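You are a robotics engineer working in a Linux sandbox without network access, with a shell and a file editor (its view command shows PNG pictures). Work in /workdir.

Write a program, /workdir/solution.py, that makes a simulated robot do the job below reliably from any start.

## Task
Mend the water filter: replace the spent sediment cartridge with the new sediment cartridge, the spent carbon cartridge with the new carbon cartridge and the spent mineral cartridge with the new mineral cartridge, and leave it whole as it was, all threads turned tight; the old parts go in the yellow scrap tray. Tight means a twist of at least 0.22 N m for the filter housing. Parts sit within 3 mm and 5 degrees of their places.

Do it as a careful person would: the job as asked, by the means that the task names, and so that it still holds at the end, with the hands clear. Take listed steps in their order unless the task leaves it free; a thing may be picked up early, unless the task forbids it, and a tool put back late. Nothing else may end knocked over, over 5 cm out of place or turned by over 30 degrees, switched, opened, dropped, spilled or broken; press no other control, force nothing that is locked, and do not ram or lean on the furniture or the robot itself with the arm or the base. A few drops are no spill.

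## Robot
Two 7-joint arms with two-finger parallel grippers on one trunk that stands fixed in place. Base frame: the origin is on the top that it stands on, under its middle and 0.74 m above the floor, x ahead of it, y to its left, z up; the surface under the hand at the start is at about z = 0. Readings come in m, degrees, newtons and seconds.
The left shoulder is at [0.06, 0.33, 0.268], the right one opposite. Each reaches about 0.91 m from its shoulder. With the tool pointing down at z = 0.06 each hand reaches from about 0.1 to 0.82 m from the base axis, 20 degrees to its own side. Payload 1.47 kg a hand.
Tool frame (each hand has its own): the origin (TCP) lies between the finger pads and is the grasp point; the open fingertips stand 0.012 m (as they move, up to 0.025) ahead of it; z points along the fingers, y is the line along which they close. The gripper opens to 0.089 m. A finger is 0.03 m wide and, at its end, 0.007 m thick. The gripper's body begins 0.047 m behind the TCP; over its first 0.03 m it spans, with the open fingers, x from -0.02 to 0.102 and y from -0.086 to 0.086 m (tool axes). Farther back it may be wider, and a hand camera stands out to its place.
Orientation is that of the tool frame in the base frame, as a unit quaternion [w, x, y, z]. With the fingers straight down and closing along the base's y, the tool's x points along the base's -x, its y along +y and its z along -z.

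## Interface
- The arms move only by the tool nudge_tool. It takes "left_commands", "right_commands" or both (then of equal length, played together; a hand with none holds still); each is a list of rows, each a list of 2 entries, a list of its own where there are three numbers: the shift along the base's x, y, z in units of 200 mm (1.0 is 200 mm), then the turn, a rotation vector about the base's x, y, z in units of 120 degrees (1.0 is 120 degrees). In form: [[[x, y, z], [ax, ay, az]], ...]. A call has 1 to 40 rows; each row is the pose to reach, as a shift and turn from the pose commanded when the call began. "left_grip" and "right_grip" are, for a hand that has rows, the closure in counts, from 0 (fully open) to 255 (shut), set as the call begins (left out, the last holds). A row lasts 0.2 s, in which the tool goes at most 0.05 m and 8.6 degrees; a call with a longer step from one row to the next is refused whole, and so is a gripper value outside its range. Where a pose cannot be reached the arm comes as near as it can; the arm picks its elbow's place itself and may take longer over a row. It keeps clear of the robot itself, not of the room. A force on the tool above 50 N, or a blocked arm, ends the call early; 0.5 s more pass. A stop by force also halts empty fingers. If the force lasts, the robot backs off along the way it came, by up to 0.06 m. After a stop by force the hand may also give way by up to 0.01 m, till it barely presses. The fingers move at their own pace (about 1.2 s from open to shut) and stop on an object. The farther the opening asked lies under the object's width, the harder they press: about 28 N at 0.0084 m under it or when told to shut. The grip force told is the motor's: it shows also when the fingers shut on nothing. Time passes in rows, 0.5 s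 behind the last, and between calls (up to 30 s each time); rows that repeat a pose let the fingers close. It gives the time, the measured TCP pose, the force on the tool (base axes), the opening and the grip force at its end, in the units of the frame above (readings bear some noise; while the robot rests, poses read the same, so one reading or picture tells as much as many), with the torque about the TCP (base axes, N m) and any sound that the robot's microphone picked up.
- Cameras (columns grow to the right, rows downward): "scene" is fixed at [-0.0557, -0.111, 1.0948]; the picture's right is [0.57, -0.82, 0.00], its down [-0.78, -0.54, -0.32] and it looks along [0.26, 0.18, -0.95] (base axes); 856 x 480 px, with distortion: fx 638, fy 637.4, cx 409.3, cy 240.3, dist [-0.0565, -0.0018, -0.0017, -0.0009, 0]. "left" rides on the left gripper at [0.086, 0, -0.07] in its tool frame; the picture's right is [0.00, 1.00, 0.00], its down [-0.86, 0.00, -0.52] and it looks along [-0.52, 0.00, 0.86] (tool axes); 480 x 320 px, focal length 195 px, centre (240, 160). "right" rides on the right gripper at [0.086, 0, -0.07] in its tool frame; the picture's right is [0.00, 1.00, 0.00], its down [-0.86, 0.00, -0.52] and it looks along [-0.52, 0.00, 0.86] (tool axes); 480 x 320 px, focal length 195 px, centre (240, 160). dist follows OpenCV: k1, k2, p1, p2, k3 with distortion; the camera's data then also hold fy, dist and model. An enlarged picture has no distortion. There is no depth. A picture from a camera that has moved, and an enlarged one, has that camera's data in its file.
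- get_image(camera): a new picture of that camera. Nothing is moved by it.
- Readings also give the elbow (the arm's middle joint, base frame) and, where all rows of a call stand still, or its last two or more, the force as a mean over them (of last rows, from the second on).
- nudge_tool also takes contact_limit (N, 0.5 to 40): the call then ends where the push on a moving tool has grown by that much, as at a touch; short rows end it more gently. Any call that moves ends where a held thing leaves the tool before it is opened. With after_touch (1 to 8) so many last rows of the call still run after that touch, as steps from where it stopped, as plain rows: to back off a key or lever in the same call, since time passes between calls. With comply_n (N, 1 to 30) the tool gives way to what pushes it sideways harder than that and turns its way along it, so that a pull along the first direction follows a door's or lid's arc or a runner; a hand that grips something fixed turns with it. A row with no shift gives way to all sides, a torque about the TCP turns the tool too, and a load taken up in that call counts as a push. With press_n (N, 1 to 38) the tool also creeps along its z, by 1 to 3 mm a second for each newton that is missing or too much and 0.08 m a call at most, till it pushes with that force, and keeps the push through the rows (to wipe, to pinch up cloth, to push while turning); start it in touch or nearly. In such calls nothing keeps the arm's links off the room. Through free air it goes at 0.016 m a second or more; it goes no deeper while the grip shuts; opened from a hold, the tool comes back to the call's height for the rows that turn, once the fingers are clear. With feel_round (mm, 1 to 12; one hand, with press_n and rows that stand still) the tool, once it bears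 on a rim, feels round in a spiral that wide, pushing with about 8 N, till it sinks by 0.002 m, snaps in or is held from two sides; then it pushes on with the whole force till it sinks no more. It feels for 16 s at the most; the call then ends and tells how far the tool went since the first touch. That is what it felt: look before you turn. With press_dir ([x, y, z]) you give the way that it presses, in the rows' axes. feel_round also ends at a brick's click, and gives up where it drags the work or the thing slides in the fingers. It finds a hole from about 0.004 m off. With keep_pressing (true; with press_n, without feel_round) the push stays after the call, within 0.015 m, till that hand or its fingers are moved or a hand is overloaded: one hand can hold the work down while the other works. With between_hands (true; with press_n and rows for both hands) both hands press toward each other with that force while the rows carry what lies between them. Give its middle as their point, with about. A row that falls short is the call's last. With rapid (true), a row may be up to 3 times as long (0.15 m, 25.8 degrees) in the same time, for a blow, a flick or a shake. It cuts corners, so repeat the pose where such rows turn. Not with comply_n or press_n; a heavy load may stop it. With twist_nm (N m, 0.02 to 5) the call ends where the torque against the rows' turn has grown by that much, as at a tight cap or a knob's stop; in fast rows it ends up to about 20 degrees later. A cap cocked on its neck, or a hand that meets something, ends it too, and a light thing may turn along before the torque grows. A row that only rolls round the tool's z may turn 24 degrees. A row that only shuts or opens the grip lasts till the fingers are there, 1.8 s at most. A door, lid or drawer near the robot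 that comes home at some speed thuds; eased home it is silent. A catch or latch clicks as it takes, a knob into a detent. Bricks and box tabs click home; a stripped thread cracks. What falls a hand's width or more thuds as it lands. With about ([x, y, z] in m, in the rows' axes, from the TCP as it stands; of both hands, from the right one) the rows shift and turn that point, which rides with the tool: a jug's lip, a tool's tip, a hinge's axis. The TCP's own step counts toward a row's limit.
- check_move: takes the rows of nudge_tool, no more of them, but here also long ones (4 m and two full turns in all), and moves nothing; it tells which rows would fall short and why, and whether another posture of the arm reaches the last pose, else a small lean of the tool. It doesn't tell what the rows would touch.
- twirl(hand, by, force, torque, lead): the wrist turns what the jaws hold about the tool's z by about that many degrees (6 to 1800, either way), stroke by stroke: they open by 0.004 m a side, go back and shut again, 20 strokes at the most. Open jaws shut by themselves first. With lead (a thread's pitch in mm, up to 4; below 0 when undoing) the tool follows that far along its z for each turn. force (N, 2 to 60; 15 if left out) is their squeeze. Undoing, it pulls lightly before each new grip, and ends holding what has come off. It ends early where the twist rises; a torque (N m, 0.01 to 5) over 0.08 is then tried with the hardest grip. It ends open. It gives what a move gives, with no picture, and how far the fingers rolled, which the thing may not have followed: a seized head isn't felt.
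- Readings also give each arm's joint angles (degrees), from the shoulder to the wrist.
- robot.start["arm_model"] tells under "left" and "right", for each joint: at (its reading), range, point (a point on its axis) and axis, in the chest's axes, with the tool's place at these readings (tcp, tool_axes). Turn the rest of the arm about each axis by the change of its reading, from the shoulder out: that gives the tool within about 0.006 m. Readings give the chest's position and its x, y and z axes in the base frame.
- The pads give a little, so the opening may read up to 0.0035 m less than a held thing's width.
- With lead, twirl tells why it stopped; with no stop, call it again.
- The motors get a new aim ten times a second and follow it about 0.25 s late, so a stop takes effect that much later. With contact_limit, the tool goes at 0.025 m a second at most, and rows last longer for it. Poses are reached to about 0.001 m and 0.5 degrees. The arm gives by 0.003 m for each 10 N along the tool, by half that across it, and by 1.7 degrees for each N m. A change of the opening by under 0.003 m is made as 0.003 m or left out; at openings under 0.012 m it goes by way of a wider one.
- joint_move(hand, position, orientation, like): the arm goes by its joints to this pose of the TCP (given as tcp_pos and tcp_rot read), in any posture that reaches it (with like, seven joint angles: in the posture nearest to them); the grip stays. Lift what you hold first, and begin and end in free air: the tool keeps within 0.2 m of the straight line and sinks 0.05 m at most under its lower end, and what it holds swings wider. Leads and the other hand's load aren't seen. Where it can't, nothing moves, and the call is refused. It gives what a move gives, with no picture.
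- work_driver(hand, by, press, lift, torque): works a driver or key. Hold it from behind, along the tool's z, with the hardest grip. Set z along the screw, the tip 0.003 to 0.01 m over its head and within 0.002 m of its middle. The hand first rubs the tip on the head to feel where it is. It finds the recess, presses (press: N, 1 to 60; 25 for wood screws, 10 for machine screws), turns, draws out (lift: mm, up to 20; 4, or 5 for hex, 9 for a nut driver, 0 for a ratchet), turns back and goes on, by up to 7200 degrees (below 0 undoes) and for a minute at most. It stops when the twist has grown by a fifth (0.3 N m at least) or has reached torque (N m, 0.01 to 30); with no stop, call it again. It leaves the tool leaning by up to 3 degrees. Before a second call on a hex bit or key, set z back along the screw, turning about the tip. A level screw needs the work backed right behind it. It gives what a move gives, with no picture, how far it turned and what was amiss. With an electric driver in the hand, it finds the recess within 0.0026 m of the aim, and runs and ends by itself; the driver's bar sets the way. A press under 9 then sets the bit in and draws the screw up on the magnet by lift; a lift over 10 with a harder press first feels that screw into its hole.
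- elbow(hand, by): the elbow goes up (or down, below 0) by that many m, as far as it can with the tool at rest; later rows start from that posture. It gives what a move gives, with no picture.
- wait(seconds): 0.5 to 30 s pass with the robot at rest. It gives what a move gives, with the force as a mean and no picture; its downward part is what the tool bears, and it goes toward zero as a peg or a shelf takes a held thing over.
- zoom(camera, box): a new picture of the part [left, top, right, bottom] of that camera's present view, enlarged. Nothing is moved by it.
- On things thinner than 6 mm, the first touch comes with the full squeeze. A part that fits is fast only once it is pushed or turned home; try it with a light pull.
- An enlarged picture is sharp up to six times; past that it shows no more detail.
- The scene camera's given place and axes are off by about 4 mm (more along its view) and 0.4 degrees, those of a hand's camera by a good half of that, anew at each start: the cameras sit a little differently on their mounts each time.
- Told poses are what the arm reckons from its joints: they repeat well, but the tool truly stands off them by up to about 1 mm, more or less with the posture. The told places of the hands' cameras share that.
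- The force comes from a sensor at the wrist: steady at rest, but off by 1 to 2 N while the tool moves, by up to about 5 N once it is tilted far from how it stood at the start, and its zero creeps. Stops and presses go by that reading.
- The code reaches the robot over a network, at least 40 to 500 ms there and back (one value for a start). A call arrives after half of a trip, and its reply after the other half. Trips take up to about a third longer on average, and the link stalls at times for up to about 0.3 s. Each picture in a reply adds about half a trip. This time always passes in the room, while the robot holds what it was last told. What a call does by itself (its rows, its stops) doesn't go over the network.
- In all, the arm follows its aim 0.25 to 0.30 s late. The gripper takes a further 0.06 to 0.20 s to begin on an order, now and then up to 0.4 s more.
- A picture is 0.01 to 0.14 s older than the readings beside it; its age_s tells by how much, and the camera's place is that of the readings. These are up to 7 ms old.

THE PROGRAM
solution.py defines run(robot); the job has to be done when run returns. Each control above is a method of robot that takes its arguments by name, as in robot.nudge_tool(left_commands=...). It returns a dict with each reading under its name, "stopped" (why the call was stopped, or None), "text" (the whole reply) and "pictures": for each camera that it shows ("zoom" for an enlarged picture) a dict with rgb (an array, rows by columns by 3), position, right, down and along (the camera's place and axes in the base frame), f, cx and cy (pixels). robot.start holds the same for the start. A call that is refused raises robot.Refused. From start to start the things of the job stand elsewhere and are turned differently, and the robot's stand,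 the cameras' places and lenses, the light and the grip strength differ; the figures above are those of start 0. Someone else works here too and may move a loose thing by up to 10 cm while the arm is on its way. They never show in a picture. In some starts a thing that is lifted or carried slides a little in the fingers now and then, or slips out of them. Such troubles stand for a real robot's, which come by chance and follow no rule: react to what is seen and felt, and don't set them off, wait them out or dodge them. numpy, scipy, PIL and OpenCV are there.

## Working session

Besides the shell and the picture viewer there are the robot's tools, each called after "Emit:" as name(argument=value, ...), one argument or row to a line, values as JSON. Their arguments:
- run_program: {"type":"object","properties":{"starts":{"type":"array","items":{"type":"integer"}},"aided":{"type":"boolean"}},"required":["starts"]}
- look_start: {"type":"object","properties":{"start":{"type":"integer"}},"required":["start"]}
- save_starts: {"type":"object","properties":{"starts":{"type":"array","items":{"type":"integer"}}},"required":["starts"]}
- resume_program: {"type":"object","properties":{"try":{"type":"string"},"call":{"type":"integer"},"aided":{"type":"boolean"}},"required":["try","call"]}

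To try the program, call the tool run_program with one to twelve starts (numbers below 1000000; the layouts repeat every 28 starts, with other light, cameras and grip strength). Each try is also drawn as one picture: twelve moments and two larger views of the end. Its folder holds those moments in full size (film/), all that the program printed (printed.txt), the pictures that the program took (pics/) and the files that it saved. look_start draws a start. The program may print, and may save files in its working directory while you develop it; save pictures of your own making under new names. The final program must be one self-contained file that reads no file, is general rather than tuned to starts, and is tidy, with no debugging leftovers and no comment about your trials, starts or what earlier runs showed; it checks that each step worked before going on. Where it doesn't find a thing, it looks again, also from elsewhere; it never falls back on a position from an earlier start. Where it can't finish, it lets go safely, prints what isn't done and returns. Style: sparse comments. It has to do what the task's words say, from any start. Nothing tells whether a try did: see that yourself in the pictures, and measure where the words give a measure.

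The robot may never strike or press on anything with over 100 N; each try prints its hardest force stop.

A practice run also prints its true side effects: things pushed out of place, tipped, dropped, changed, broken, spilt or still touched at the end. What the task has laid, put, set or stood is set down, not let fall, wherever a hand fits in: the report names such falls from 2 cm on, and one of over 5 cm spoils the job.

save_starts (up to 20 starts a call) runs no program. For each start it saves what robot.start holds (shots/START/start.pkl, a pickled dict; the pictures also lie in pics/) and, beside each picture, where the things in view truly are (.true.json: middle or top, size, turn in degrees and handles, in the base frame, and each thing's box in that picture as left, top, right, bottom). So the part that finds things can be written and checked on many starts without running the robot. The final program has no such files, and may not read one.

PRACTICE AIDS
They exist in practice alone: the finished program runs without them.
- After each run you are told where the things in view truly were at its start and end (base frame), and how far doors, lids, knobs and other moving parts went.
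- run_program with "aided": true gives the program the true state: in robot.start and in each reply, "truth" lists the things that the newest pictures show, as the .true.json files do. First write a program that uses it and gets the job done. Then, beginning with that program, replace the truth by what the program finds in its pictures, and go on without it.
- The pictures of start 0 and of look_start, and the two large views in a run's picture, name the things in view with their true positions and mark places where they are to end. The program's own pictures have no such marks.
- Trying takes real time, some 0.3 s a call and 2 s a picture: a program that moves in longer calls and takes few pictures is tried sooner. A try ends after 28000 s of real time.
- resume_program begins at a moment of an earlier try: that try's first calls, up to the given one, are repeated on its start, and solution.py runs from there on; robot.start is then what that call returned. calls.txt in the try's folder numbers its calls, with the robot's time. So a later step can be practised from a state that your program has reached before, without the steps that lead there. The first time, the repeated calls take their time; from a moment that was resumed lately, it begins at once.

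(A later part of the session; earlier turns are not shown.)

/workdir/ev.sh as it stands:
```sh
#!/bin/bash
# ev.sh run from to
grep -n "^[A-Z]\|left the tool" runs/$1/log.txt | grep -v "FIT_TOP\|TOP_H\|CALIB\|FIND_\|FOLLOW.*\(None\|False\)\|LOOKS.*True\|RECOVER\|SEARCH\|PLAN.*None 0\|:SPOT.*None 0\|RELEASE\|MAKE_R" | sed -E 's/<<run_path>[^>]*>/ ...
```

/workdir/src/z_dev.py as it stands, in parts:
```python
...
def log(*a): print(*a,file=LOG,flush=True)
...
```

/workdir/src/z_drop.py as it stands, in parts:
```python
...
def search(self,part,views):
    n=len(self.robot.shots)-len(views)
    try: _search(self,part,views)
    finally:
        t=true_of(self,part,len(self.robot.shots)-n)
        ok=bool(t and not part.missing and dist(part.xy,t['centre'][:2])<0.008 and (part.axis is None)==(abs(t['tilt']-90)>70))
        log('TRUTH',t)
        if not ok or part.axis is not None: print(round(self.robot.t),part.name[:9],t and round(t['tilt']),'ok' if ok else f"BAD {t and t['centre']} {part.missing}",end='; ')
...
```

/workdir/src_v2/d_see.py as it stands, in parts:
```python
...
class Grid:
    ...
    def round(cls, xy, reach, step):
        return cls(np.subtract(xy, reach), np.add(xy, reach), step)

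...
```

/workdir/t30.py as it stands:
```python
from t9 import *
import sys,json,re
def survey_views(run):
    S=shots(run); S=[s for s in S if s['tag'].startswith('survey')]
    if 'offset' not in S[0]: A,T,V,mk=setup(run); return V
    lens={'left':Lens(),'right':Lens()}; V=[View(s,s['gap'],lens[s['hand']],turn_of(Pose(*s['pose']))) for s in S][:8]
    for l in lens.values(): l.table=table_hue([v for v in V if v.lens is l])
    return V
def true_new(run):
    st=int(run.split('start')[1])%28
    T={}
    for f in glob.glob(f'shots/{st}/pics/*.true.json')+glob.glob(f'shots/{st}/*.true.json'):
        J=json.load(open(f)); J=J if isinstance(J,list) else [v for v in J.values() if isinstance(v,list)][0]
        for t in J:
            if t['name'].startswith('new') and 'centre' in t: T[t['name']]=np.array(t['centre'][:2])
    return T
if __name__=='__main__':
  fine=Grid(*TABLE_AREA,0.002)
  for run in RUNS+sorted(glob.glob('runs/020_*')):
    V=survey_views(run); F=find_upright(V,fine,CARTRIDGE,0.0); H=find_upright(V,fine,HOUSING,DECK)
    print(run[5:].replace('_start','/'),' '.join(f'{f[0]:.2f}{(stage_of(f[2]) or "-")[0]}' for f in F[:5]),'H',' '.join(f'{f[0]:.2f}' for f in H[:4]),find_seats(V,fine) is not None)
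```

Emit:
run_program(
  starts=[100,121,128,132,133,134,135,136,137,138,139,140],
  aided=true,
)

```text
start 100: the program ran to its end; ended at 1262 s after 689 calls; force stops 0; side effects: filter scrap is still touched; picture: runs/023_start100/film.png
truly, at the start (base frame, m): new sediment cartridge middle [0.317, 0.167, 0.05], turned 20.0 degrees; new carbon cartridge middle [0.115, -0.012, 0.05], turned -93.0 degrees; new mineral cartridge middle [0.549, 0.09, 0.05], turned -178.0 degrees; filter housing middle [0.32, -0.02, 0.091], turned -90.0 degrees; filter housing middle [0.32, -0.12, 0.091], turned -90.0 degrees; filter housing middle [0.32, -0.22, 0.091], turned -90.0 degrees; spent sediment cartridge middle [0.32, -0.02, 0.08], turned -90.0 degrees; spent carbon cartridge middle [0.32, -0.12, 0.08], turned -90.0 degrees; spent mineral cartridge middle [0.32, -0.22, 0.08], turned -90.0 degrees; yellow scrap tray top [0.25, -0.443, 0.004], turned -104.0 degrees; water filter leaflet middle [0.613, -0.198, 0.133], turned -87.0 degrees; yellow scrap tray middle [0.25, -0.443, 0.018], turned -104.0 degrees; water filter base middle [0.32, -0.14, 0.088], turned -90.0 degrees; spindle bridge middle [0.425, 0.32, 0.01], turned -90.0 degrees; mill top board middle [0.31, 0.29, 0.017], turned -90.0 degrees
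truly, at the end (base frame, m): new sediment cartridge middle [0.319, -0.02, 0.08], turned 101.0 degrees; new carbon cartridge middle [0.115, -0.012, 0.05], turned -93.0 degrees; new mineral cartridge middle [0.549, 0.09, 0.05], turned -178.0 degrees; filter housing middle [0.32, -0.02, 0.091], turned 111.0 degrees; filter housing middle [0.331, -0.083, 0.162], turned 175.0 degrees; filter housing middle [0.32, -0.22, 0.091], turned -90.0 degrees; spent sediment cartridge middle [0.287, -0.506, 0.054], turned 126.0 degrees; spent carbon cartridge middle [0.322, -0.114, 0.083], turned -90.0 degrees; spent mineral cartridge middle [0.32, -0.22, 0.08], turned -90.0 degrees; yellow scrap tray top [0.214, -0.444, 0.004], turned -101.0 degrees
159 sediment  90 ok; 736 carbon ho 30 BAD [0.332, -0.083, 0.162] False; EVENT 751.9 right blocked; EVENT 753.1 right blocked; 807 carbon ho 30 BAD [0.331, -0.083, 0.162] False; 878 carbon ho 30 BAD [0.331, -0.083, 0.162] False; EVENT 893.1 right blocked; EVENT 894.2 right blocked; 1250 carbon ho 30 BAD [0.331, -0.083, 0.162] True; Stopped: cannot find the carbon housing
Not done: the spent carbon cartridge is not in the tray; the spent mineral cartridge is not in the tray; the new carbon cartridge is not in its place; the new mineral cartridge is not in its place; the carbon housing is not tightened on a new cartridge; the mineral housing is not tightened on a new cartridge
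elbow -0.438 time 1262.3

start 121: the program ran to its end; ended at 847 s after 521 calls; force stops 0; side effects: filter mineral old was dropped, not set down; picture: runs/023_start121/film.png
truly, at the start (base frame, m): new sediment cartridge middle [0.195, 0.051, 0.05], turned -117.0 degrees; new carbon cartridge middle [0.138, -0.115, 0.05], turned 139.0 degrees; new mineral cartridge middle [0.272, 0.006, 0.05], turned 118.0 degrees; filter housing middle [0.32, -0.12, 0.091], turned -90.0 degrees; filter housing middle [0.32, -0.22, 0.091], turned -90.0 degrees; filter housing middle [0.32, -0.32, 0.091], turned -90.0 degrees; spent sediment cartridge middle [0.32, -0.12, 0.08], turned -90.0 degrees; spent carbon cartridge middle [0.32, -0.22, 0.08], turned -90.0 degrees; spent mineral cartridge middle [0.32, -0.32, 0.08], turned -90.0 degrees; yellow scrap tray top [0.233, -0.534, 0.004], turned -102.0 degrees; yellow scrap tray middle [0.233, -0.534, 0.018], turned -102.0 degrees; water filter base middle [0.32, -0.24, 0.088], turned -90.0 degrees; water filter leaflet middle [0.568, -0.355, 0.133], turned -93.0 degrees; spindle bridge middle [0.425, 0.22, 0.01], turned -90.0 degrees; mill top board middle [0.31, 0.19, 0.017], turned -90.0 degrees
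truly, at the end (base frame, m): new sediment cartridge middle [0.319, -0.121, 0.08], turned -112.0 degrees; new carbon cartridge middle [0.32, -0.219, 0.08], turned 120.0 degrees; new mineral cartridge middle [0.32, -0.319, 0.08], turned 109.0 degrees; filter housing middle [0.32, -0.12, 0.091], turned 73.0 degrees; filter housing middle [0.32, -0.22, 0.091], turned 85.0 degrees; filter housing middle [0.32, -0.32, 0.091], turned 115.0 degrees; spent sediment cartridge middle [0.17, -0.544, 0.054], turned 168.0 degrees; spent carbon cartridge middle [0.301, -0.574, 0.054], turned -171.0 degrees; spent mineral cartridge middle [0.29, -0.53, 0.024], turned -59.0 degrees; yellow scrap tray top [0.235, -0.531, 0.004], turned -102.0 degrees
165 sediment  90 ok; 726 spent min 90 ok; The filter is mended.
elbow -0.5161 time 847.0

start 128: the program ran to its end; ended at 2085 s after 1191 calls; force stops 0; side effects: none; picture: runs/023_start128/film.png
truly, at the start (base frame, m): new sediment cartridge middle [0.317, 0.167, 0.05], turned 20.0 degrees; new carbon cartridge middle [0.115, -0.012, 0.05], turned -93.0 degrees; new mineral cartridge middle [0.549, 0.09, 0.05], turned -178.0 degrees; filter housing middle [0.32, -0.02, 0.091], turned -90.0 degrees; filter housing middle [0.32, -0.12, 0.091], turned -90.0 degrees; filter housing middle [0.32, -0.22, 0.091], turned -90.0 degrees; spent sediment cartridge middle [0.32, -0.02, 0.08], turned -90.0 degrees; spent carbon cartridge middle [0.32, -0.12, 0.08], turned -90.0 degrees; spent mineral cartridge middle [0.32, -0.22, 0.08], turned -90.0 degrees; yellow scrap tray top [0.25, -0.443, 0.004], turned -104.0 degrees; water filter leaflet middle [0.613, -0.198, 0.133], turned -87.0 degrees;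 water filter base middle [0.32, -0.14, 0.088], turned -90.0 degrees; yellow scrap tray middle [0.25, -0.443, 0.018], turned -104.0 degrees; mill top board middle [0.31, 0.29, 0.017], turned -90.0 degrees; spindle bridge middle [0.425, 0.32, 0.01], turned -90.0 degrees; mill back wall middle [0.29, 0.395, 0.031], turned 0.0 degrees
truly, at the end (base frame, m): new sediment cartridge middle [0.321, -0.02, 0.08], turned 168.0 degrees; new carbon cartridge middle [0.32, -0.119, 0.08], turned 167.0 degrees; new mineral cartridge middle [0.321, -0.219, 0.08], turned -163.0 degrees; filter housing middle [0.32, -0.02, 0.091], turned -35.0 degrees; filter housing middle [0.32, -0.12, 0.091], turned 72.0 degrees; filter housing middle [0.32, -0.22, 0.091], turned -17.0 degrees; spent sediment cartridge middle [0.307, -0.489, 0.054], turned -172.0 degrees; spent carbon cartridge middle [0.319, -0.422, 0.054], turned -153.0 degrees; spent mineral cartridge middle [0.254, -0.41, 0.054], turned 158.0 degrees; yellow scrap tray top [0.25, -0.443, 0.004], turned -104.0 degrees
158 sediment  90 ok; 256 sediment  89 ok; 417 new sedim 90 ok; 551 new sedim 90 ok; 639 new sedim 90 ok; 800 sediment  90 ok; 890 sediment  90 ok; EVENT 924.0 left slip; 978 sediment  90 ok; 1113 sediment  90 ok; EVENT 1220.7 left slip; 1274 sediment  90 ok; EVENT 1346.4 left slip; EVENT 1548.2 right slip; 1597 new carbo 90 ok; EVENT 1888.5 right slip; The filter is mended.
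elbow -0.5081 time 2084.8

start 132: the program ran to its end; ended at 1678 s after 924 calls; force stops 0; side effects: filter housing on the floor; picture: runs/023_start132/film.png
truly, at the start (base frame, m): new sediment cartridge middle [0.274, 0.34, 0.05], turned 111.0 degrees; new carbon cartridge middle [0.176, 0.115, 0.05], turned 19.0 degrees; new mineral cartridge middle [0.399, 0.362, 0.05], turned 29.0 degrees; filter housing middle [0.32, 0.18, 0.091], turned -90.0 degrees; filter housing middle [0.32, 0.08, 0.091], turned -90.0 degrees; filter housing middle [0.32, -0.02, 0.091], turned -90.0 degrees; spent sediment cartridge middle [0.32, 0.18, 0.08], turned -90.0 degrees; spent carbon cartridge middle [0.32, 0.08, 0.08], turned -90.0 degrees; spent mineral cartridge middle [0.32, -0.02, 0.08], turned -90.0 degrees; yellow scrap tray top [0.281, -0.272, 0.004], turned -69.0 degrees; water filter base middle [0.32, 0.06, 0.088], turned -90.0 degrees; water filter leaflet middle [0.648, 0.105, 0.133], turned -86.0 degrees; yellow scrap tray middle [0.281, -0.272, 0.018], turned -69.0 degrees; mill top board middle [0.31, 0.49, 0.017], turned -90.0 degrees; spindle bridge middle [0.425, 0.52, 0.01], turned -90.0 degrees; mill back wall middle [0.29, 0.595, 0.031], turned 0.0 degrees
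truly, at the end (base frame, m): new sediment cartridge middle [0.321, 0.179, 0.08], turned 63.0 degrees; new carbon cartridge middle [0.319, 0.08, 0.08], turned 36.0 degrees; new mineral cartridge middle [0.32, -0.02, 0.08], turned 89.0 degrees; filter housing middle [0.32, 0.18, 0.091], turned -75.0 degrees; filter housing middle [0.32, 0.08, 0.091], turned 73.0 degrees; spent sediment cartridge middle [0.323, -0.256, 0.024], turned -69.0 degrees; spent carbon cartridge middle [0.229, -0.327, 0.054], turned 117.0 degrees; spent mineral cartridge middle [0.207, -0.268, 0.054], turned -91.0 degrees; yellow scrap tray top [0.284, -0.28, 0.004], turned -72.0 degrees
151 sediment  90 ok; 308 spent sed 90 ok; 386 spent sed 90 ok; 485 sediment  90 ok; 1055 spent min 90 ok; 1311 mineral h 90 BAD [-0.003, 0.192, -0.711] False; 1382 mineral h 90 BAD [-0.003, 0.192, -0.711] False; 1454 mineral h 90 BAD [-0.003, 0.192, -0.711] False; 1529 mineral h 90 BAD [-0.003, 0.192, -0.711] False; 1600 mineral h 90 BAD [-0.003, 0.192, -0.711] False; 1674 mineral h 90 BAD [-0.003, 0.192, -0.711] False; Stopped: no way to take the mineral housing
Not done: the mineral housing is not tightened on a new cartridge
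elbow -0.372 time 1678.3

start 133: the program ran to its end; ended at 127 s after 64 calls; force stops 0; side effects: filter housing is still touched; picture: runs/023_start133/film.png
truly, at the start (base frame, m): new sediment cartridge middle [0.154, 0.115, 0.05], turned -74.0 degrees; new carbon cartridge middle [0.36, 0.366, 0.05], turned 59.0 degrees; new mineral cartridge middle [0.168, 0.258, 0.05], turned 7.0 degrees; filter housing middle [0.32, 0.18, 0.091], turned -90.0 degrees; filter housing middle [0.32, 0.08, 0.091], turned -90.0 degrees; filter housing middle [0.32, -0.02, 0.091], turned -90.0 degrees; spent sediment cartridge middle [0.32, 0.18, 0.08], turned -90.0 degrees; spent carbon cartridge middle [0.32, 0.08, 0.08], turned -90.0 degrees; spent mineral cartridge middle [0.32, -0.02, 0.08], turned -90.0 degrees; yellow scrap tray top [0.325, -0.228, 0.004], turned -89.0 degrees; water filter base middle [0.32, 0.06, 0.088], turned -90.0 degrees; water filter leaflet middle [0.63, 0.008, 0.133], turned -89.0 degrees; mill top board middle [0.31, 0.49, 0.017], turned -90.0 degrees; yellow scrap tray middle [0.325, -0.228, 0.018], turned -89.0 degrees; spindle bridge middle [0.425, 0.52, 0.01], turned -90.0 degrees; mill back wall middle [0.29, 0.595, 0.031], turned 0.0 degrees
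truly, at the end (base frame, m): new sediment cartridge middle [0.154, 0.115, 0.05], turned -74.0 degrees; new carbon cartridge middle [0.36, 0.366, 0.05], turned 59.0 degrees; new mineral cartridge middle [0.168, 0.258, 0.05], turned 7.0 degrees; filter housing middle [0.239, 0.533, 0.532], turned 170.0 degrees; filter housing middle [0.32, 0.08, 0.091], turned -90.0 degrees; filter housing middle [0.32, -0.02, 0.091], turned -90.0 degrees; spent sediment cartridge middle [0.32, 0.18, 0.08], turned -90.0 degrees; spent carbon cartridge middle [0.32, 0.08, 0.08], turned -90.0 degrees; spent mineral cartridge middle [0.32, -0.02, 0.08], turned -90.0 degrees; yellow scrap tray top [0.325, -0.228, 0.004], turned -89.0 degrees
Stopped: the sediment housing does not come off
Not done: the spent sediment cartridge is not in the tray; the spent carbon cartridge is not in the tray; the spent mineral cartridge is not in the tray; the new sediment cartridge is not in its place; the new carbon cartridge is not in its place; the new mineral cartridge is not in its place; the sediment housing is not tightened on a new cartridge; the carbon housing is not tightened on a new cartridge; the mineral housing is not tightened on a new cartridge
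elbow -0.335 time 126.5

start 134: the program ran to its end; ended at 1332 s after 698 calls; force stops 0; side effects: filter sediment old was dropped, not set down; picture: runs/023_start134/film.png
truly, at the start (base frame, m): new sediment cartridge middle [0.076, 0.197, 0.05], turned 157.0 degrees; new carbon cartridge middle [0.38, 0.154, 0.05], turned 14.0 degrees; new mineral cartridge middle [0.22, 0.408, 0.05], turned 159.0 degrees; filter housing middle [0.27, 0.23, 0.091], turned -90.0 degrees; filter housing middle [0.27, 0.13, 0.091], turned -90.0 degrees; filter housing middle [0.27, 0.03, 0.091], turned -90.0 degrees; spent sediment cartridge middle [0.27, 0.23, 0.08], turned -90.0 degrees; spent carbon cartridge middle [0.27, 0.13, 0.08], turned -90.0 degrees; spent mineral cartridge middle [0.27, 0.03, 0.08], turned -90.0 degrees; yellow scrap tray top [0.251, -0.207, 0.004], turned -108.0 degrees; spindle bridge middle [0.375, 0.57, 0.01], turned -90.0 degrees; mill top board middle [0.26, 0.54, 0.017], turned -90.0 degrees; mill back wall middle [0.24, 0.645, 0.031], turned 0.0 degrees; grounds drawer middle [0.383, 0.71, 0.028], turned -90.0 degrees; mill side wall middle [0.24, 0.695, 0.031], turned -90.0 degrees; water filter base middle [0.27, 0.11, 0.088], turned -90.0 degrees
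truly, at the end (base frame, m): new sediment cartridge middle [0.27, 0.229, 0.08], turned -85.0 degrees; new carbon cartridge middle [0.27, 0.129, 0.08], turned 0.0 degrees; new mineral cartridge middle [0.27, 0.03, 0.08], turned -172.0 degrees; filter housing middle [0.27, 0.23, 0.091], turned -135.0 degrees; filter housing middle [0.27, 0.13, 0.091], turned 73.0 degrees; filter housing middle [0.27, 0.03, 0.091], turned 42.0 degrees; spent sediment cartridge middle [0.329, -0.208, 0.054], turned -113.0 degrees; spent carbon cartridge middle [0.207, -0.192, 0.024], turned 72.0 degrees; spent mineral cartridge middle [0.263, -0.083, 0.046], turned 60.0 degrees; yellow scrap tray top [0.253, -0.208, 0.004], turned -107.0 degrees
172 sediment  89 ok; 262 sediment  89 ok; EVENT 417.4 left slip; 645 spent car 69 ok; 742 spent car 90 ok; EVENT 927.2 left slip; 1174 spent min 4 BAD [0.283, -0.016, 0.089] True; Not done: the spent mineral cartridge is not in the tray
elbow -0.3512 time 1331.6

start 135: the program ran to its end; ended at 1618 s after 815 calls; force stops 0; side effects: none; picture: runs/023_start135/film.png
truly, at the start (base frame, m): new sediment cartridge middle [0.143, 0.129, 0.05], turned 130.0 degrees; new carbon cartridge middle [0.068, 0.174, 0.05], turned -68.0 degrees; new mineral cartridge middle [0.389, 0.216, 0.05], turned 154.0 degrees; filter housing middle [0.32, 0.08, 0.091], turned -90.0 degrees; filter housing middle [0.32, -0.02, 0.091], turned -90.0 degrees; filter housing middle [0.32, -0.12, 0.091], turned -90.0 degrees; spent sediment cartridge middle [0.32, 0.08, 0.08], turned -90.0 degrees; spent carbon cartridge middle [0.32, -0.02, 0.08], turned -90.0 degrees; spent mineral cartridge middle [0.32, -0.12, 0.08], turned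 -90.0 degrees; yellow scrap tray top [0.282, -0.333, 0.004], turned -93.0 degrees; yellow scrap tray middle [0.282, -0.333, 0.018], turned -93.0 degrees; water filter base middle [0.32, -0.04, 0.088], turned -90.0 degrees; water filter leaflet middle [0.631, 0.001, 0.133], turned -85.0 degrees; mill top board middle [0.31, 0.39, 0.017], turned -90.0 degrees; spindle bridge middle [0.425, 0.42, 0.01], turned -90.0 degrees
truly, at the end (base frame, m): new sediment cartridge middle [0.321, 0.079, 0.08], turned 138.0 degrees; new carbon cartridge middle [0.32, -0.02, 0.08], turned -35.0 degrees; new mineral cartridge middle [0.321, -0.12, 0.08], turned -127.0 degrees; filter housing middle [0.32, 0.08, 0.091], turned -32.0 degrees; filter housing middle [0.32, -0.02, 0.091], turned 165.0 degrees; filter housing middle [0.32, -0.12, 0.091], turned 72.0 degrees; spent sediment cartridge middle [0.345, -0.365, 0.054], turned -150.0 degrees; spent carbon cartridge middle [0.349, -0.307, 0.054], turned -78.0 degrees; spent mineral cartridge middle [0.279, -0.362, 0.054], turned -152.0 degrees; yellow scrap tray top [0.282, -0.333, 0.004], turned -93.0 degrees
161 sediment  73 ok; 268 sediment  89 ok; 367 sediment  89 ok; 470 sediment  89 ok; 579 sediment  89 ok; EVENT 652.5 right slip; EVENT 728.3 left slip; 1022 carbon ho 112 ok; 1120 carbon ho 90 ok; EVENT 1145.2 left slip; 1210 carbon ho 90 ok; The filter is mended.
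elbow -0.472 time 1617.5

start 136: the program ran to its end; ended at 417 s after 220 calls; force stops 0; side effects: filter sediment old was dropped, not set down; picture: runs/023_start136/film.png
truly, at the start (base frame, m): new sediment cartridge middle [0.481, 0.04, 0.05], turned -98.0 degrees; new carbon cartridge middle [0.446, -0.173, 0.05], turned -24.0 degrees; new mineral cartridge middle [0.191, 0.034, 0.05], turned -95.0 degrees; filter housing middle [0.32, -0.02, 0.091], turned -90.0 degrees; filter housing middle [0.32, -0.12, 0.091], turned -90.0 degrees; filter housing middle [0.32, -0.22, 0.091], turned -90.0 degrees; spent sediment cartridge middle [0.32, -0.02, 0.08], turned -90.0 degrees; spent carbon cartridge middle [0.32, -0.12, 0.08], turned -90.0 degrees; spent mineral cartridge middle [0.32, -0.22, 0.08], turned -90.0 degrees; water filter leaflet middle [0.639, -0.034, 0.133], turned -93.0 degrees; yellow scrap tray middle [0.257, -0.442, 0.018], turned -83.0 degrees; water filter base middle [0.32, -0.14, 0.088], turned -90.0 degrees; spindle bridge middle [0.425, 0.32, 0.01], turned -90.0 degrees; mill top board middle [0.31, 0.29, 0.017], turned -90.0 degrees
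truly, at the end (base frame, m): new sediment cartridge middle [0.481, 0.04, 0.05], turned -98.0 degrees; new carbon cartridge middle [0.446, -0.173, 0.05], turned -24.0 degrees; new mineral cartridge middle [0.191, 0.034, 0.05], turned -95.0 degrees; filter housing middle [0.414, 0.142, 0.061], turned 96.0 degrees; filter housing middle [0.317, -0.12, 0.091], turned -88.0 degrees; filter housing middle [0.32, -0.22, 0.091], turned -88.0 degrees; spent sediment cartridge middle [0.184, -0.268, 0.02], turned -77.0 degrees; spent carbon cartridge middle [0.318, -0.119, 0.08], turned -89.0 degrees; spent mineral cartridge middle [0.321, -0.219, 0.08], turned -89.0 degrees; yellow scrap tray top [0.257, -0.442, 0.004], turned -83.0 degrees
412 spent sed 90 BAD [0.184, -0.268, 0.02] False; Stopped: no way to take the spent sediment cartridge
Not done: the spent sediment cartridge is not in the tray; the spent carbon cartridge is not in the tray; the spent mineral cartridge is not in the tray; the new sediment cartridge is not in its place; the new carbon cartridge is not in its place; the new mineral cartridge is not in its place; the sediment housing is not tightened on a new cartridge; the carbon housing is not tightened on a new cartridge; the mineral housing is not tightened on a new cartridge
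elbow -0.478 time 416.6

start 137: the program ran to its end; ended at 760 s after 474 calls; force stops 0; side effects: filter sediment old was dropped, not set down; picture: runs/023_start137/film.png
truly, at the start (base frame, m): new sediment cartridge middle [0.311, 0.0, 0.05], turned 130.0 degrees; new carbon cartridge middle [0.172, -0.184, 0.05], turned 116.0 degrees; new mineral cartridge middle [0.471, -0.178, 0.05], turned 103.0 degrees; filter housing middle [0.32, -0.12, 0.091], turned -90.0 degrees; filter housing middle [0.32, -0.22, 0.091], turned -90.0 degrees; filter housing middle [0.32, -0.32, 0.091], turned -90.0 degrees; spent sediment cartridge middle [0.32, -0.12, 0.08], turned -90.0 degrees; spent carbon cartridge middle [0.32, -0.22, 0.08], turned -90.0 degrees; spent mineral cartridge middle [0.32, -0.32, 0.08], turned -90.0 degrees; yellow scrap tray top [0.241, -0.564, 0.004], turned -115.0 degrees; water filter leaflet middle [0.64, -0.135, 0.133], turned -85.0 degrees; spindle bridge middle [0.425, 0.22, 0.01], turned -90.0 degrees; mill top board middle [0.31, 0.19, 0.017], turned -90.0 degrees; water filter base middle [0.32, -0.24, 0.088], turned -90.0 degrees; yellow scrap tray middle [0.241, -0.564, 0.018], turned -115.0 degrees; mill back wall middle [0.29, 0.295, 0.031], turned 0.0 degrees
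truly, at the end (base frame, m): new sediment cartridge middle [0.311, 0.0, 0.05], turned 130.0 degrees; new carbon cartridge middle [0.479, -0.4, 0.05], turned 58.0 degrees; new mineral cartridge middle [0.471, -0.178, 0.05], turned 103.0 degrees; filter housing middle [0.164, -0.042, 0.061], turned -77.0 degrees; filter housing middle [0.32, -0.22, 0.091], turned -90.0 degrees; filter housing middle [0.32, -0.32, 0.091], turned -90.0 degrees; spent sediment cartridge middle [0.201, -0.512, 0.042], turned 171.0 degrees; spent carbon cartridge middle [0.32, -0.22, 0.08], turned -90.0 degrees; spent mineral cartridge middle [0.32, -0.32, 0.08], turned -90.0 degrees; yellow scrap tray top [0.241, -0.564, 0.004], turned -115.0 degrees
152 sediment  90 ok; 756 spent sed 68 BAD [0.201, -0.512, 0.042] False; Stopped: no way to take the spent sediment cartridge
Not done: the spent sediment cartridge is not in the tray; the spent carbon cartridge is not in the tray; the spent mineral cartridge is not in the tray; the new sediment cartridge is not in its place; the new carbon cartridge is not in its place; the new mineral cartridge is not in its place; the sediment housing is not tightened on a new cartridge; the carbon housing is not tightened on a new cartridge; the mineral housing is not tightened on a new cartridge
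elbow -0.611 time 760.2

start 138: the program ran to its end; ended at 1760 s after 909 calls; force stops 0; side effects: filter sediment old was dropped, not set down; picture: runs/023_start138/film.png
truly, at the start (base frame, m): new sediment cartridge middle [0.238, 0.306, 0.05], turned 30.0 degrees; new carbon cartridge middle [0.128, 0.166, 0.05], turned 134.0 degrees; new mineral cartridge middle [0.353, 0.311, 0.05], turned -133.0 degrees; filter housing middle [0.32, 0.18, 0.091], turned -90.0 degrees; filter housing middle [0.32, 0.08, 0.091], turned -90.0 degrees; filter housing middle [0.32, -0.02, 0.091], turned -90.0 degrees; spent sediment cartridge middle [0.32, 0.18, 0.08], turned -90.0 degrees; spent carbon cartridge middle [0.32, 0.08, 0.08], turned -90.0 degrees; spent mineral cartridge middle [0.32, -0.02, 0.08], turned -90.0 degrees; yellow scrap tray top [0.27, -0.255, 0.004], turned -67.0 degrees; mill top board middle [0.31, 0.49, 0.017], turned -90.0 degrees; spindle bridge middle [0.425, 0.52, 0.01], turned -90.0 degrees; water filter base middle [0.32, 0.06, 0.088], turned -90.0 degrees; water filter leaflet middle [0.622, 0.057, 0.133], turned -78.0 degrees; mill back wall middle [0.29, 0.595, 0.031], turned 0.0 degrees; mill side wall middle [0.29, 0.645, 0.031], turned -90.0 degrees
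truly, at the end (base frame, m): new sediment cartridge middle [0.32, 0.181, 0.08], turned -16.0 degrees; new carbon cartridge middle [0.32, 0.079, 0.08], turned 156.0 degrees; new mineral cartridge middle [0.32, -0.021, 0.08], turned -77.0 degrees; filter housing middle [0.32, 0.18, 0.091], turned 161.0 degrees; filter housing middle [0.32, 0.08, 0.091], turned 70.0 degrees; filter housing middle [0.32, -0.02, 0.091], turned 71.0 degrees; spent sediment cartridge middle [0.235, -0.287, 0.024], turned -45.0 degrees; spent carbon cartridge middle [0.341, -0.258, 0.054], turned -61.0 degrees; spent mineral cartridge middle [0.319, -0.204, 0.054], turned 139.0 degrees; yellow scrap tray top [0.266, -0.258, 0.004], turned -68.0 degrees
166 sediment  90 ok; 283 sediment  90 ok; 382 sediment  90 ok; 454 sediment  90 ok; 526 sediment  90 ok; 600 sediment  90 ok; EVENT 614.5 left blocked; 673 sediment  90 ok; 821 spent sed 90 ok; 980 sediment  90 ok; 1265 spent car 90 ok; 1359 spent car 90 ok; The filter is mended.
elbow -0.364 time 1759.6

start 139: the program ran to its end; ended at 1720 s after 926 calls; force stops 0; side effects: filter sediment old was dropped, not set down; filter sediment was dropped, not set down; filter housing was dropped, not set down; filter housing was dropped, not set down; picture: runs/023_start139/film.png
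truly, at the start (base frame, m): new sediment cartridge middle [0.12, -0.095, 0.05], turned -64.0 degrees; new carbon cartridge middle [0.286, -0.017, 0.05], turned -98.0 degrees; new mineral cartridge middle [0.295, 0.073, 0.05], turned 3.0 degrees; filter housing middle [0.32, -0.12, 0.091], turned -90.0 degrees; filter housing middle [0.32, -0.22, 0.091], turned -90.0 degrees; filter housing middle [0.32, -0.32, 0.091], turned -90.0 degrees; spent sediment cartridge middle [0.32, -0.12, 0.08], turned -90.0 degrees; spent carbon cartridge middle [0.32, -0.22, 0.08], turned -90.0 degrees; spent mineral cartridge middle [0.32, -0.32, 0.08], turned -90.0 degrees; yellow scrap tray middle [0.216, -0.545, 0.018], turned -97.0 degrees; water filter base middle [0.32, -0.24, 0.088], turned -90.0 degrees; water filter leaflet middle [0.602, -0.236, 0.133], turned -74.0 degrees; mill top board middle [0.31, 0.19, 0.017], turned -90.0 degrees
truly, at the end (base frame, m): new sediment cartridge middle [0.32, -0.118, 0.08], turned 80.0 degrees; new carbon cartridge middle [0.319, -0.218, 0.08], turned -113.0 degrees; new mineral cartridge middle [0.32, -0.318, 0.08], turned -39.0 degrees; filter housing middle [0.32, -0.119, 0.091], turned -112.0 degrees; filter housing middle [0.32, -0.219, 0.091], turned 81.0 degrees; filter housing middle [0.32, -0.319, 0.091], turned 77.0 degrees; spent sediment cartridge middle [0.202, -0.535, 0.024], turned 123.0 degrees; spent carbon cartridge middle [0.285, -0.572, 0.054], turned -175.0 degrees; spent mineral cartridge middle [0.29, -0.513, 0.054], turned 125.0 degrees; yellow scrap tray top [0.218, -0.541, 0.004], turned -96.0 degrees
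152 sediment  89 ok; 251 sediment  89 ok; 349 sediment  89 ok; 482 spent sed 90 ok; 538 new sedim 90 ok; 668 new sedim 72 ok; 828 sediment  90 ok; 912 sediment  90 ok; 1158 carbon ho 90 ok; 1248 carbon ho 90 ok; The filter is mended.
elbow -0.6069 time 1720.4

start 140: the program ran to its end; ended at 326 s after 140 calls; force stops 0; side effects: filter sediment old was dropped, not set down; picture: runs/023_start140/film.png
truly, at the start (base frame, m): new sediment cartridge middle [0.275, 0.272, 0.05], turned 168.0 degrees; new carbon cartridge middle [0.204, 0.124, 0.05], turned 22.0 degrees; new mineral cartridge middle [0.156, 0.258, 0.05], turned -35.0 degrees; filter housing middle [0.32, 0.08, 0.091], turned -90.0 degrees; filter housing middle [0.32, -0.02, 0.091], turned -90.0 degrees; filter housing middle [0.32, -0.12, 0.091], turned -90.0 degrees; spent sediment cartridge middle [0.32, 0.08, 0.08], turned -90.0 degrees; spent carbon cartridge middle [0.32, -0.02, 0.08], turned -90.0 degrees; spent mineral cartridge middle [0.32, -0.12, 0.08], turned -90.0 degrees; yellow scrap tray top [0.344, -0.37, 0.004], turned -100.0 degrees; water filter leaflet middle [0.575, 0.017, 0.133], turned -104.0 degrees; water filter base middle [0.32, -0.04, 0.088], turned -90.0 degrees; yellow scrap tray middle [0.344, -0.37, 0.018], turned -100.0 degrees; mill top board middle [0.31, 0.39, 0.017], turned -90.0 degrees
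truly, at the end (base frame, m): new sediment cartridge middle [0.275, 0.272, 0.05], turned 168.0 degrees; new carbon cartridge middle [0.204, 0.124, 0.05], turned 22.0 degrees; new mineral cartridge middle [0.156, 0.258, 0.05], turned -35.0 degrees; filter housing middle [0.419, 0.22, 0.061], turned 93.0 degrees; filter housing middle [0.32, -0.02, 0.091], turned -90.0 degrees; filter housing middle [0.32, -0.12, 0.091], turned -90.0 degrees; spent sediment cartridge middle [0.422, -0.069, 0.02], turned 174.0 degrees; spent carbon cartridge middle [0.32, -0.02, 0.08], turned -90.0 degrees; spent mineral cartridge middle [0.32, -0.12, 0.08], turned -90.0 degrees; yellow scrap tray top [0.344, -0.37, 0.004], turned -100.0 degrees
224 spent sed 90 ok; 319 spent sed 90 ok; Stopped: no way to take the spent sediment cartridge
Not done: the spent sediment cartridge is not in the tray; the spent carbon cartridge is not in the tray; the spent mineral cartridge is not in the tray; the new sediment cartridge is not in its place; the new carbon cartridge is not in its place; the new mineral cartridge is not in its place; the sediment housing is not tightened on a new cartridge; the carbon housing is not tightened on a new cartridge; the mineral housing is not tightened on a new cartridge
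elbow -0.3851 time 326.2
```

```bash
cd /workdir; tail -42 runs/023_start133/log.txt | cut -c1-190
```

```text
  shot 11 survey/calibrate
FIT_TOP ([0.318 0.182],0.1520,(0.0290,0.1220,0.0100,(0.0285)),0.0220) -> (0.6517,[0.3159 0.1785]) 0.0s
CALIBRATE (left,((0.9436,[ 0.32  -0.022],[156.4111 148.0948 130.8294]),(0.9385,[0.318 0.182],[181.1186 168.9358 148.4408]),(0.7829,[0.318 0.08 ],[168.4735 158.3263 138.5737]),(0.0821,[0.394 
FIND_SEATS (Grid) -> ([0.318 0.182],[0.318 0.08 ],[ 0.318 -0.02 ]) 0.4s
FIND_TRAY (Grid) -> ([ 0.3249 -0.2297],1.0450) 0.3s
PLAN (<sediment housing [0.318 0.182] 0.030 None>,()) -> None 0.0s
PLAN (<sediment housing [0.318 0.182] 0.030 None>,((table,[0.46 0.28],0.0000,0.0091),(table,[0.5  0.32],0.0000,0.0114),(table,[0.5  0.38],0.0000,0.0134),(table,[0.56 0.32],0.0000,0.0139))) -
  53.5 l n=0 p=[0.318, 0.1821, 0.2299] F=[0.0, -0.1, 0.2] Tz=0.0 g=0.0888 el=0.3901 q=[ 29 -35   1 148   1  67  -1]   
  55.0 l n=3 p=[0.3179, 0.1821, 0.2299] F=[0.1, -0.1, 0.3] Tz=-0.01 g=0.08 el=0.3901 q=[ 29 -35   1 148   1  67  -1] {'left_grip': 26}  
  shot 12 carry/reach_round/spot
FIT_TOP ([0.318 0.182],0.1520,(0.0290,0.1220,0.0100,(0.0285))) -> (0.7294,[0.3189 0.1789]) 0.0s
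SPOT (left,<sediment housing [0.3189 0.1789] 0.030 None>) -> None 0.0s
  56.7 l n=4 p=[0.3191, 0.1793, 0.1918] F=[0.1, 0.2, 0.3] Tz=-0.01 g=0.08 el=0.383 q=[ 29 -32   1 152   1  60   0]   
  59.3 l n=4 p=[0.3189, 0.1787, 0.1452] F=[-0.1, 0.2, 0.1] Tz=0.0 g=0.08 el=0.3721 q=[ 29 -28   1 157   1  50   0] {'contact_limit': 5.0}  
FEEL_DOWN (([0.3189 0.1789 0.145 ],150.1595,0.0000),5.0000) -> 0.0000 0.0s
  61.6 l n=7 p=[0.3186, 0.1789, 0.1449] F=[0.0, 0.0, 0.1] Tz=0.0 g=0.0679 el=0.424 q=[  53  -30  -23  157  -14   51 -114] {'left_grip': 60}  
  65.5 l n=13 p=[0.3199, 0.1816, 0.1471] F=[0.8, 9.4, 6.5] Tz=-0.07 g=0.0576 el=0.318 q=[  5 -30  25 157  15  52 113] {'left_grip': 255}  
  69.4 l n=13 p=[0.3189, 0.1789, 0.1449] F=[-0.2, -0.1, 0.2] Tz=0.0 g=0.0684 el=0.4229 q=[  52  -30  -22  157  -14   51 -114] {'left_grip': 60}  
  73.3 l n=13 p=[0.32, 0.1816, 0.1472] F=[1.5, 10.1, 6.8] Tz=0.0 g=0.0576 el=0.3179 q=[  5 -30  25 157  16  52 113] {'left_grip': 255}  
  77.5 l n=13 p=[0.3189, 0.1789, 0.1444] F=[-0.1, -0.4, -0.2] Tz=-0.01 g=0.0684 el=0.4219 q=[  52  -29  -22  157  -14   51 -114] {'left_grip': 60}  
  81.4 l n=13 p=[0.3198, 0.1797, 0.1471] F=[0.9, 3.0, 5.2] Tz=-0.04 g=0.0571 el=0.3161 q=[  5 -30  26 157  16  52 113] {'left_grip': 255}  
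  82.5 l n=2 p=[0.3188, 0.1794, 0.1498] F=[1.3, 0.6, -0.3] Tz=-0.02 g=0.0571 el=0.3169 q=[  5 -31  26 156  16  53 112]   
  83.4 l n=1 p=[0.3196, 0.1792, 0.147] F=[0.2, 1.3, 3.9] Tz=-0.01 g=0.0576 el=0.317 q=[  5 -30  26 157  16  52 112]   
  87.5 l n=13 p=[0.3186, 0.1791, 0.145] F=[0.2, -0.2, -0.1] Tz=-0.01 g=0.0684 el=0.4221 q=[  52  -30  -22  157  -13   51 -114] {'left_grip': 60}  
  91.2 l n=13 p=[0.3195, 0.1801, 0.1456] F=[-0.1, 2.6, 3.6] Tz=-0.02 g=0.0571 el=0.316 q=[  5 -30  26 157  16  52 112] {'left_grip': 255}  
  92.4 l n=2 p=[0.3186, 0.1792, 0.1497] F=[0.1, -0.3, -1.1] Tz=-0.01 g=0.0571 el=0.3169 q=[  5 -31  26 157  16  53 112]   
  93.2 l n=1 p=[0.3191, 0.1794, 0.1459] F=[0.4, 2.8, 2.7] Tz=-0.02 g=0.0571 el=0.316 q=[  5 -30  26 157  16  52 112]   
  97.0 l n=13 p=[0.3186, 0.179, 0.1449] F=[-0.1, -0.2, 0.0] Tz=-0.01 g=0.0679 el=0.422 q=[  52  -30  -22  157  -13   51 -114] {'left_grip': 60}  
  100.9 l n=13 p=[0.3194, 0.1794, 0.1455] F=[0.2, 2.8, 3.5] Tz=-0.04 g=0.0569 el=0.3162 q=[  5 -30  26 157  16  52 112] {'left_grip': 255}  
  102.0 l n=2 p=[0.3185, 0.179, 0.1491] F=[-0.1, -0.3, -1.1] Tz=-0.01 g=0.0569 el=0.316 q=[  5 -31  26 156  16  53 112]   
  102.9 l n=1 p=[0.3192, 0.1786, 0.1456] F=[1.0, 0.3, 0.2] Tz=-0.01 g=0.0569 el=0.3161 q=[  5 -30  26 157  16  52 112]   
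  106.8 l n=13 p=[0.3188, 0.1785, 0.1451] F=[0.0, -0.5, -0.1] Tz=-0.01 g=0.0676 el=0.4219 q=[  52  -30  -22  157  -14   51 -114] {'left_grip': 60}  
  110.5 l n=13 p=[0.3194, 0.1787, 0.1457] F=[0.4, 1.7, 3.7] Tz=-0.02 g=0.0569 el=0.315 q=[  4 -30  26 156  16  52 113] {'left_grip': 255}  
  111.6 l n=2 p=[0.3186, 0.1793, 0.1495] F=[0.0, -0.5, -0.8] Tz=-0.01 g=0.0569 el=0.316 q=[  4 -31  26 156  16  53 112]   
  112.5 l n=1 p=[0.3192, 0.1792, 0.1458] F=[0.3, -0.5, 0.1] Tz=-0.01 g=0.0569 el=0.3151 q=[  4 -30  26 157  16  52 112]   
  116.1 l n=13 p=[0.3189, 0.1789, 0.1452] F=[0.0, -0.3, 0.0] Tz=-0.01 g=0.0684 el=0.4209 q=[  51  -29  -21  157  -13   51 -115] {'left_grip': 60}  
  119.7 l n=13 p=[0.3196, 0.1793, 0.1456] F=[0.1, 1.4, 2.9] Tz=-0.03 g=0.0569 el=0.315 q=[  4 -30  26 157  16  52 112] {'left_grip': 255}  
  120.8 l n=2 p=[0.3187, 0.1789, 0.1491] F=[0.0, -0.4, -0.9] Tz=0.0 g=0.0569 el=0.3159 q=[  4 -31  26 157  16  53 112]   
  121.7 l n=1 p=[0.3192, 0.1787, 0.1454] F=[0.4, 0.0, 0.7] Tz=0.0 g=0.0569 el=0.3151 q=[  4 -30  26 157  16  52 112]   
UNSCREW (left,<sediment housing [0.3189 0.1789] 0.030 None>) raised Failed('the sediment housing does not come off')
  123.4 l n=5 p=[0.319, 0.1788, 0.2302] F=[-0.2, -0.6, -1.1] Tz=-0.02 g=0.0569 el=0.32 q=[  4 -37  22 147  14  69 112]   
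  126.5 l n=0 p=[0.2384, 0.5329, 0.5802] F=[0.0, -0.6, -0.9] Tz=-0.01 g=0.0569 el=0.3041 q=[-46 -17  -2  72  -1 126   1]   
```

```bash
cd /workdir && python3 - <<'E'
import glob,re,numpy as np
out=[]
for r in sorted(glob.glob('runs/02[0-3]_*')):
    L=[l for l in open(r+'/log.txt') if re.match(r'  \d',l)]
    for a,b,c in zip(L,L[1:],L[2:]):
        if ' n=2 ' in c and "255" in b and ' n=13' in b and "60}" in a:
            f=lambda l:(eval(re.search(r'F=(\[.*?\])',l)[1])[2],eval(re.search(r'p=(\[.*?\])',l)[1])[2])
            out.append((f(a)[0],f(b)[0],f(c)[0],f(b)[1],f(c)[1]))
o=np.array(out); print(len(o)); print('lift-free',np.percentile(o[:,2]-o[:,0],[0,1,5,50,95,100]).round(1),'lift-load',np.percentile(o[:,2]-o[:,1],[0,1,5,50,95,100]).round(1),'z',np.percentile(o[:,4],[0,1,5,50,100]))
E
./ev.sh 023_start136 60 9999 210 | tail -12; echo; ./ev.sh 023_start140 60 9999 210 | tail -10
```

```text
226
lift-free [-1.7 -1.6 -1.4 -0.9 -0.3  0.7] lift-load [-8.7 -8.4 -7.1 -3.8 -0.8  0.6] z [0.1482  0.14865 0.1491  0.1497  0.1505 ]
182:STUDY ([ 0.191 -0.270],0.015,[-0.971 -0.237 0.020]) -> None
190:CANDIDATES ([ 0.2 -0.09],<spent sediment [ 0.28 -0.297] 0.030 None>) -> ((1.060,[ 0.184 -0.260],0.007,[ 0.976 0.159 -0.147]))
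199:STUDY ([ 0.184 -0.260],0.007,[ 0.976 0.159 -0.147]) -> None
207:CANDIDATES ([ 0.2 -0.53],<spent sediment [ 0.28 -0.297] 0.030 None>) -> ((0.972,[ 0.184 -0.277],0.009,[-0.981 -0.186 -0.055 ]),(0.473,[ 0.338 -0.453],0.017,[ 0.075 -0.996 0.026]),(0.446,[ 0.183 -0.472],0.01
216:STUDY ([ 0.184 -0.277],0.009,[-0.981 -0.186 -0.055 ]) -> None
225:STUDY ([ 0.338 -0.453],0.017,[ 0.075 -0.996 0.026]) -> None
234:STUDY ([ 0.183 -0.472],0.017,[-0.221 0.959 0.174]) -> None
242:CANDIDATES ([ 0.42 -0.09],<spent sediment [ 0.28 -0.297] 0.030 None>) -> ()
250:CANDIDATES ([ 0.42 -0.53],<spent sediment [ 0.28 -0.297] 0.030 None>) -> ((0.746,[ 0.330 -0.312],0.037,[ 0.975 0.051 -0.212]),(0.644,[ 0.343 -0.456],-0.002,[ 0.165 -0.980 0.102 ]),(0.642,[ 0.344 -0.449],0.0
259:STUDY ([ 0.330 -0.312],0.037,[ 0.975 0.051 -0.212]) -> ([ 0.325 -0.297],0.008,[ 0.979 0.053 -0.194])
261:TRUTH {'name': 'spent sediment', 'centre': [0.184, -0.268, 0.02], 'size': [0.043, 0.041, 0.1], 'yaw': -77.0, 'tilt': 90, 'foot_top_z': [0.0, 0.041]}
266:SHOVE (<spent sediment [ 0.325 -0.297] 0.009 [ 0.98 0.05 -0.19]>) raised Failed('no way to take the spent sediment cartridge')

97:DROPPED spent sediment [ 0.326 -0.058 0.284]
118:CANDIDATES ((View,View,View,View),[ 0.327 -0.077],<spent sediment [ 0.327 -0.077] 0.030 None>) -> ((0.582,[ 0.414 -0.113],0.006,[-0.097 -0.992 -0.079]))
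129:STUDY ([ 0.414 -0.113],0.006,[-0.097 -0.992 -0.079]) -> ([ 0.418 -0.109],0,[0.106 0.994 0. ])
131:TRUTH {'name': 'spent sediment', 'centre': [0.417, -0.111, 0.02], 'size': [0.043, 0.041, 0.1], 'yaw': 173.0, 'tilt': 90, 'foot_top_z': [-0.006, 0.047]}
140:FEEL_DOWN (([ 0.408 -0.196 0.030],-96.123,45),4) -> 0.000
143:SHOVE (<spent sediment [ 0.418 -0.109] 0.000 [0.11 0.99 0. ]>) raised Lost()
166:CANDIDATES ((View,View,View,View),[ 0.418 -0.109],<spent sediment [ 0.418 -0.109] 0.000 [0.11 0.99 0. ]>) -> ((0.801,[ 0.421 -0.069],0,[-0.083 -0.993 0.075]),(0.792,[ 0.421 -0.069 ],0,[-0.090 -0.992 0.076])
176:STUDY ([ 0.421 -0.069],0,[-0.083 -0.993 0.075]) -> ([ 0.423 -0.070],0,[-0.089 -0.996 0. ])
178:TRUTH {'name': 'spent sediment', 'centre': [0.422, -0.069, 0.02], 'size': [0.043, 0.041, 0.1], 'yaw': 174.0, 'tilt': 90, 'foot_top_z': [-0.006, 0.047]}
183:SHOVE (<spent sediment [ 0.423 -0.070] 0.000 [-0.09 -1. 0. ]>) raised Failed('no way to take the spent sediment cartridge')
```

```bash
cd /workdir && python3 t37.py 'runs/023_start13[467]' | cut -c1-150; sed -n 165,182p runs/023_start136/log.txt | cut -c1-150 | grep -v "^  [0-9]"
```

```text
134 20 sediment h false 0.29 [0.34 0.19] [0.292 0.55  0.041] slope 0.50 None
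134 24 sediment h T 0.45 [0.29 0.52] [0.316 0.497 0.03 ] slope 0.02 err 9 tilt 89
134 35 sediment h T 0.62 [0.58 0.53] [0.06  0.599 0.03 ] slope -0.04 err 1 tilt 89
134 84 spent carb T 0.76 [0.6  0.67] [ 0.293 -0.18   0.042] slope 0.40 err 2 tilt 69
134 95 spent carb T 0.49 [0.4  0.38] [ 0.208 -0.19   0.026] slope 0.02 err 2 tilt 90
134 130 spent mine false 0.36 [0.41 0.2 ] [ 0.266 -0.017  0.065] slope 0.32 None
134 143 spent mine false 0.20 [0.18 0.17] [ 0.235 -0.026  0.041] slope -0.20 None
134 153 spent mine false 0.33 [0.11 0.5 ] [0.285 0.496 0.023] slope -0.41 None
136 24 spent sedi T 0.45 [0.48 0.3 ] [ 0.184 -0.266  0.024] slope 0.10 err 4 tilt 90
136 28 spent sedi T 0.20 [0.16 0.19] [ 0.205 -0.264  0.021] slope -0.08 err 21 tilt 90
136 35 spent sedi T 0.47 [0.51 0.3 ] [ 0.184 -0.267  0.022] slope 0.06 err 3 tilt 90
136 39 spent sedi false 0.16 [0.14 0.14] [ 0.426 -0.135  0.02 ] slope 0.11 None
136 46 spent sedi T 0.46 [0.48 0.31] [ 0.184 -0.267  0.023] slope 0.02 err 4 tilt 90
136 53 spent sedi T 0.45 [0.3  0.48] [ 0.184 -0.266  0.023] slope 0.09 err 4 tilt 90
136 60 spent sedi T 0.23 [0.27 0.14] [ 0.186 -0.277  0.029] slope 0.07 err 13 tilt 90
136 64 spent sedi false 0.34 [0.37 0.23] [ 0.341 -0.444  0.028] slope -0.22 None
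136 68 spent sedi false 0.31 [0.16 0.32] [ 0.174 -0.469  0.026] slope -0.01 None
136 78 spent sedi false 0.53 [0.36 0.55] [ 0.331 -0.297  0.038] slope -0.18 None
137 20 sediment h T 0.44 [0.3  0.46] [ 0.216 -0.162  0.029] slope -0.02 err 6 tilt 90
137 43 spent sedi false 0.31 [0.35 0.18] [ 0.183 -0.555  0.038] slope -0.20 None
137 47 spent sedi false 0.40 [0.48 0.19] [ 0.165 -0.536  0.027] slope 0.38 None
137 54 spent sedi false 0.20 [0.27 0.08] [ 0.237 -0.538  0.032] slope 0.16 None
137 61 spent sedi false 0.26 [0.27 0.19] [ 0.293 -0.489  0.042] slope 0.36 None
137 65 spent sedi false 0.38 [0.5  0.14] [ 0.309 -0.616  0.019] slope -0.23 None
137 69 spent sedi false 0.28 [0.45 0.03] [ 0.231 -0.553  0.033] slope -0.64 None
137 76 spent sedi false -0.01 [ 0.06 -0.08] [ 0.399 -0.178  0.048] slope 0.17 None
137 87 spent sedi false 0.31 [0.41 0.15] [ 0.28  -0.631  0.029] slope 0.39 None
137 91 spent sedi false 0.32 [0.41 0.16] [ 0.28  -0.631  0.017] slope -0.39 None
137 95 spent sedi false 0.33 [0.16 0.43] [ 0.278 -0.634  0.03 ] slope -0.40 None
137 102 spent sedi false 0.21 [0.16 0.22] [ 0.342 -0.008  0.014] slope 0.05 None
137 109 spent sedi false 0.24 [0.27 0.15] [ 0.344 -0.034  0.041] slope -0.45 None
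137 116 spent sedi false 0.41 [0.19 0.51] [0.291 0.143 0.023] slope -0.23 None
137 120 spent sedi false 0.38 [0.19 0.48] [0.292 0.14  0.022] slope 0.26 None
137 124 spent sedi false 0.38 [0.54 0.11] [0.261 0.176 0.021] slope 0.43 None
137 131 spent sedi false 0.35 [0.32 0.28] [ 0.317 -0.055  0.068] slope -0.31 None
137 135 spent sedi false 0.39 [0.21 0.47] [0.439 0.207 0.026] slope 0.64 None
137 142 spent sedi false 0.10 [0.03 0.13] [0.408 0.393 0.042] slope -0.07 None
137 146 spent sedi false 0.09 [0.09 0.07] [0.261 0.49  0.028] slope 0.01 None
137 153 spent sedi false 0.24 [0.32 0.12] [0.354 0.453 0.012] slope -0.40 None
137 157 spent sedi false 0.31 [0.32 0.22] [0.349 0.382 0.042] slope -0.09 None
137 161 spent sedi false 0.33 [0.32 0.26] [0.35  0.381 0.049] slope -0.08 None
137 168 spent sedi false 0.39 [0.49 0.2 ] [0.373 0.397 0.025] slope -0.42 None
137 172 spent sedi false 0.33 [0.28 0.3 ] [0.286 0.333 0.007] slope 0.42 None
137 176 spent sedi false 0.31 [0.29 0.27] [0.346 0.282 0.007] slope 0.32 None
137 183 spent sedi false 0.53 [0.36 0.55] [0.338 0.333 0.026] slope -0.15 None
STUDY ((0.0215,0.1000,0.0160,(0.0212,0.0070)),[ 0.4297 -0.1367],0.0099,[ 0.9613  0.2692 -0.0584]) -> None 0.5s
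  shot 43 search/search/views_over
  shot 44 search/search/views_over
  shot 45 search/search/views_over
CANDIDATES ((View,View,View),[ 0.42 -0.31],<spent sediment cartridge [ 0.28   -0.2974] 0.030 None>) -> ((0.8980,[ 0.1917 -0.2703],0.0157,[-0.9711 -0.2
  shot 46 search/study
  shot 47 search/study
  shot 48 search/study
  shot 49 search/study
STUDY ((0.0215,0.1000,0.0160,(0.0212,0.0070)),[ 0.1917 -0.2703],0.0157,[-0.9711 -0.2376  0.0207]) -> None 0.6s
```

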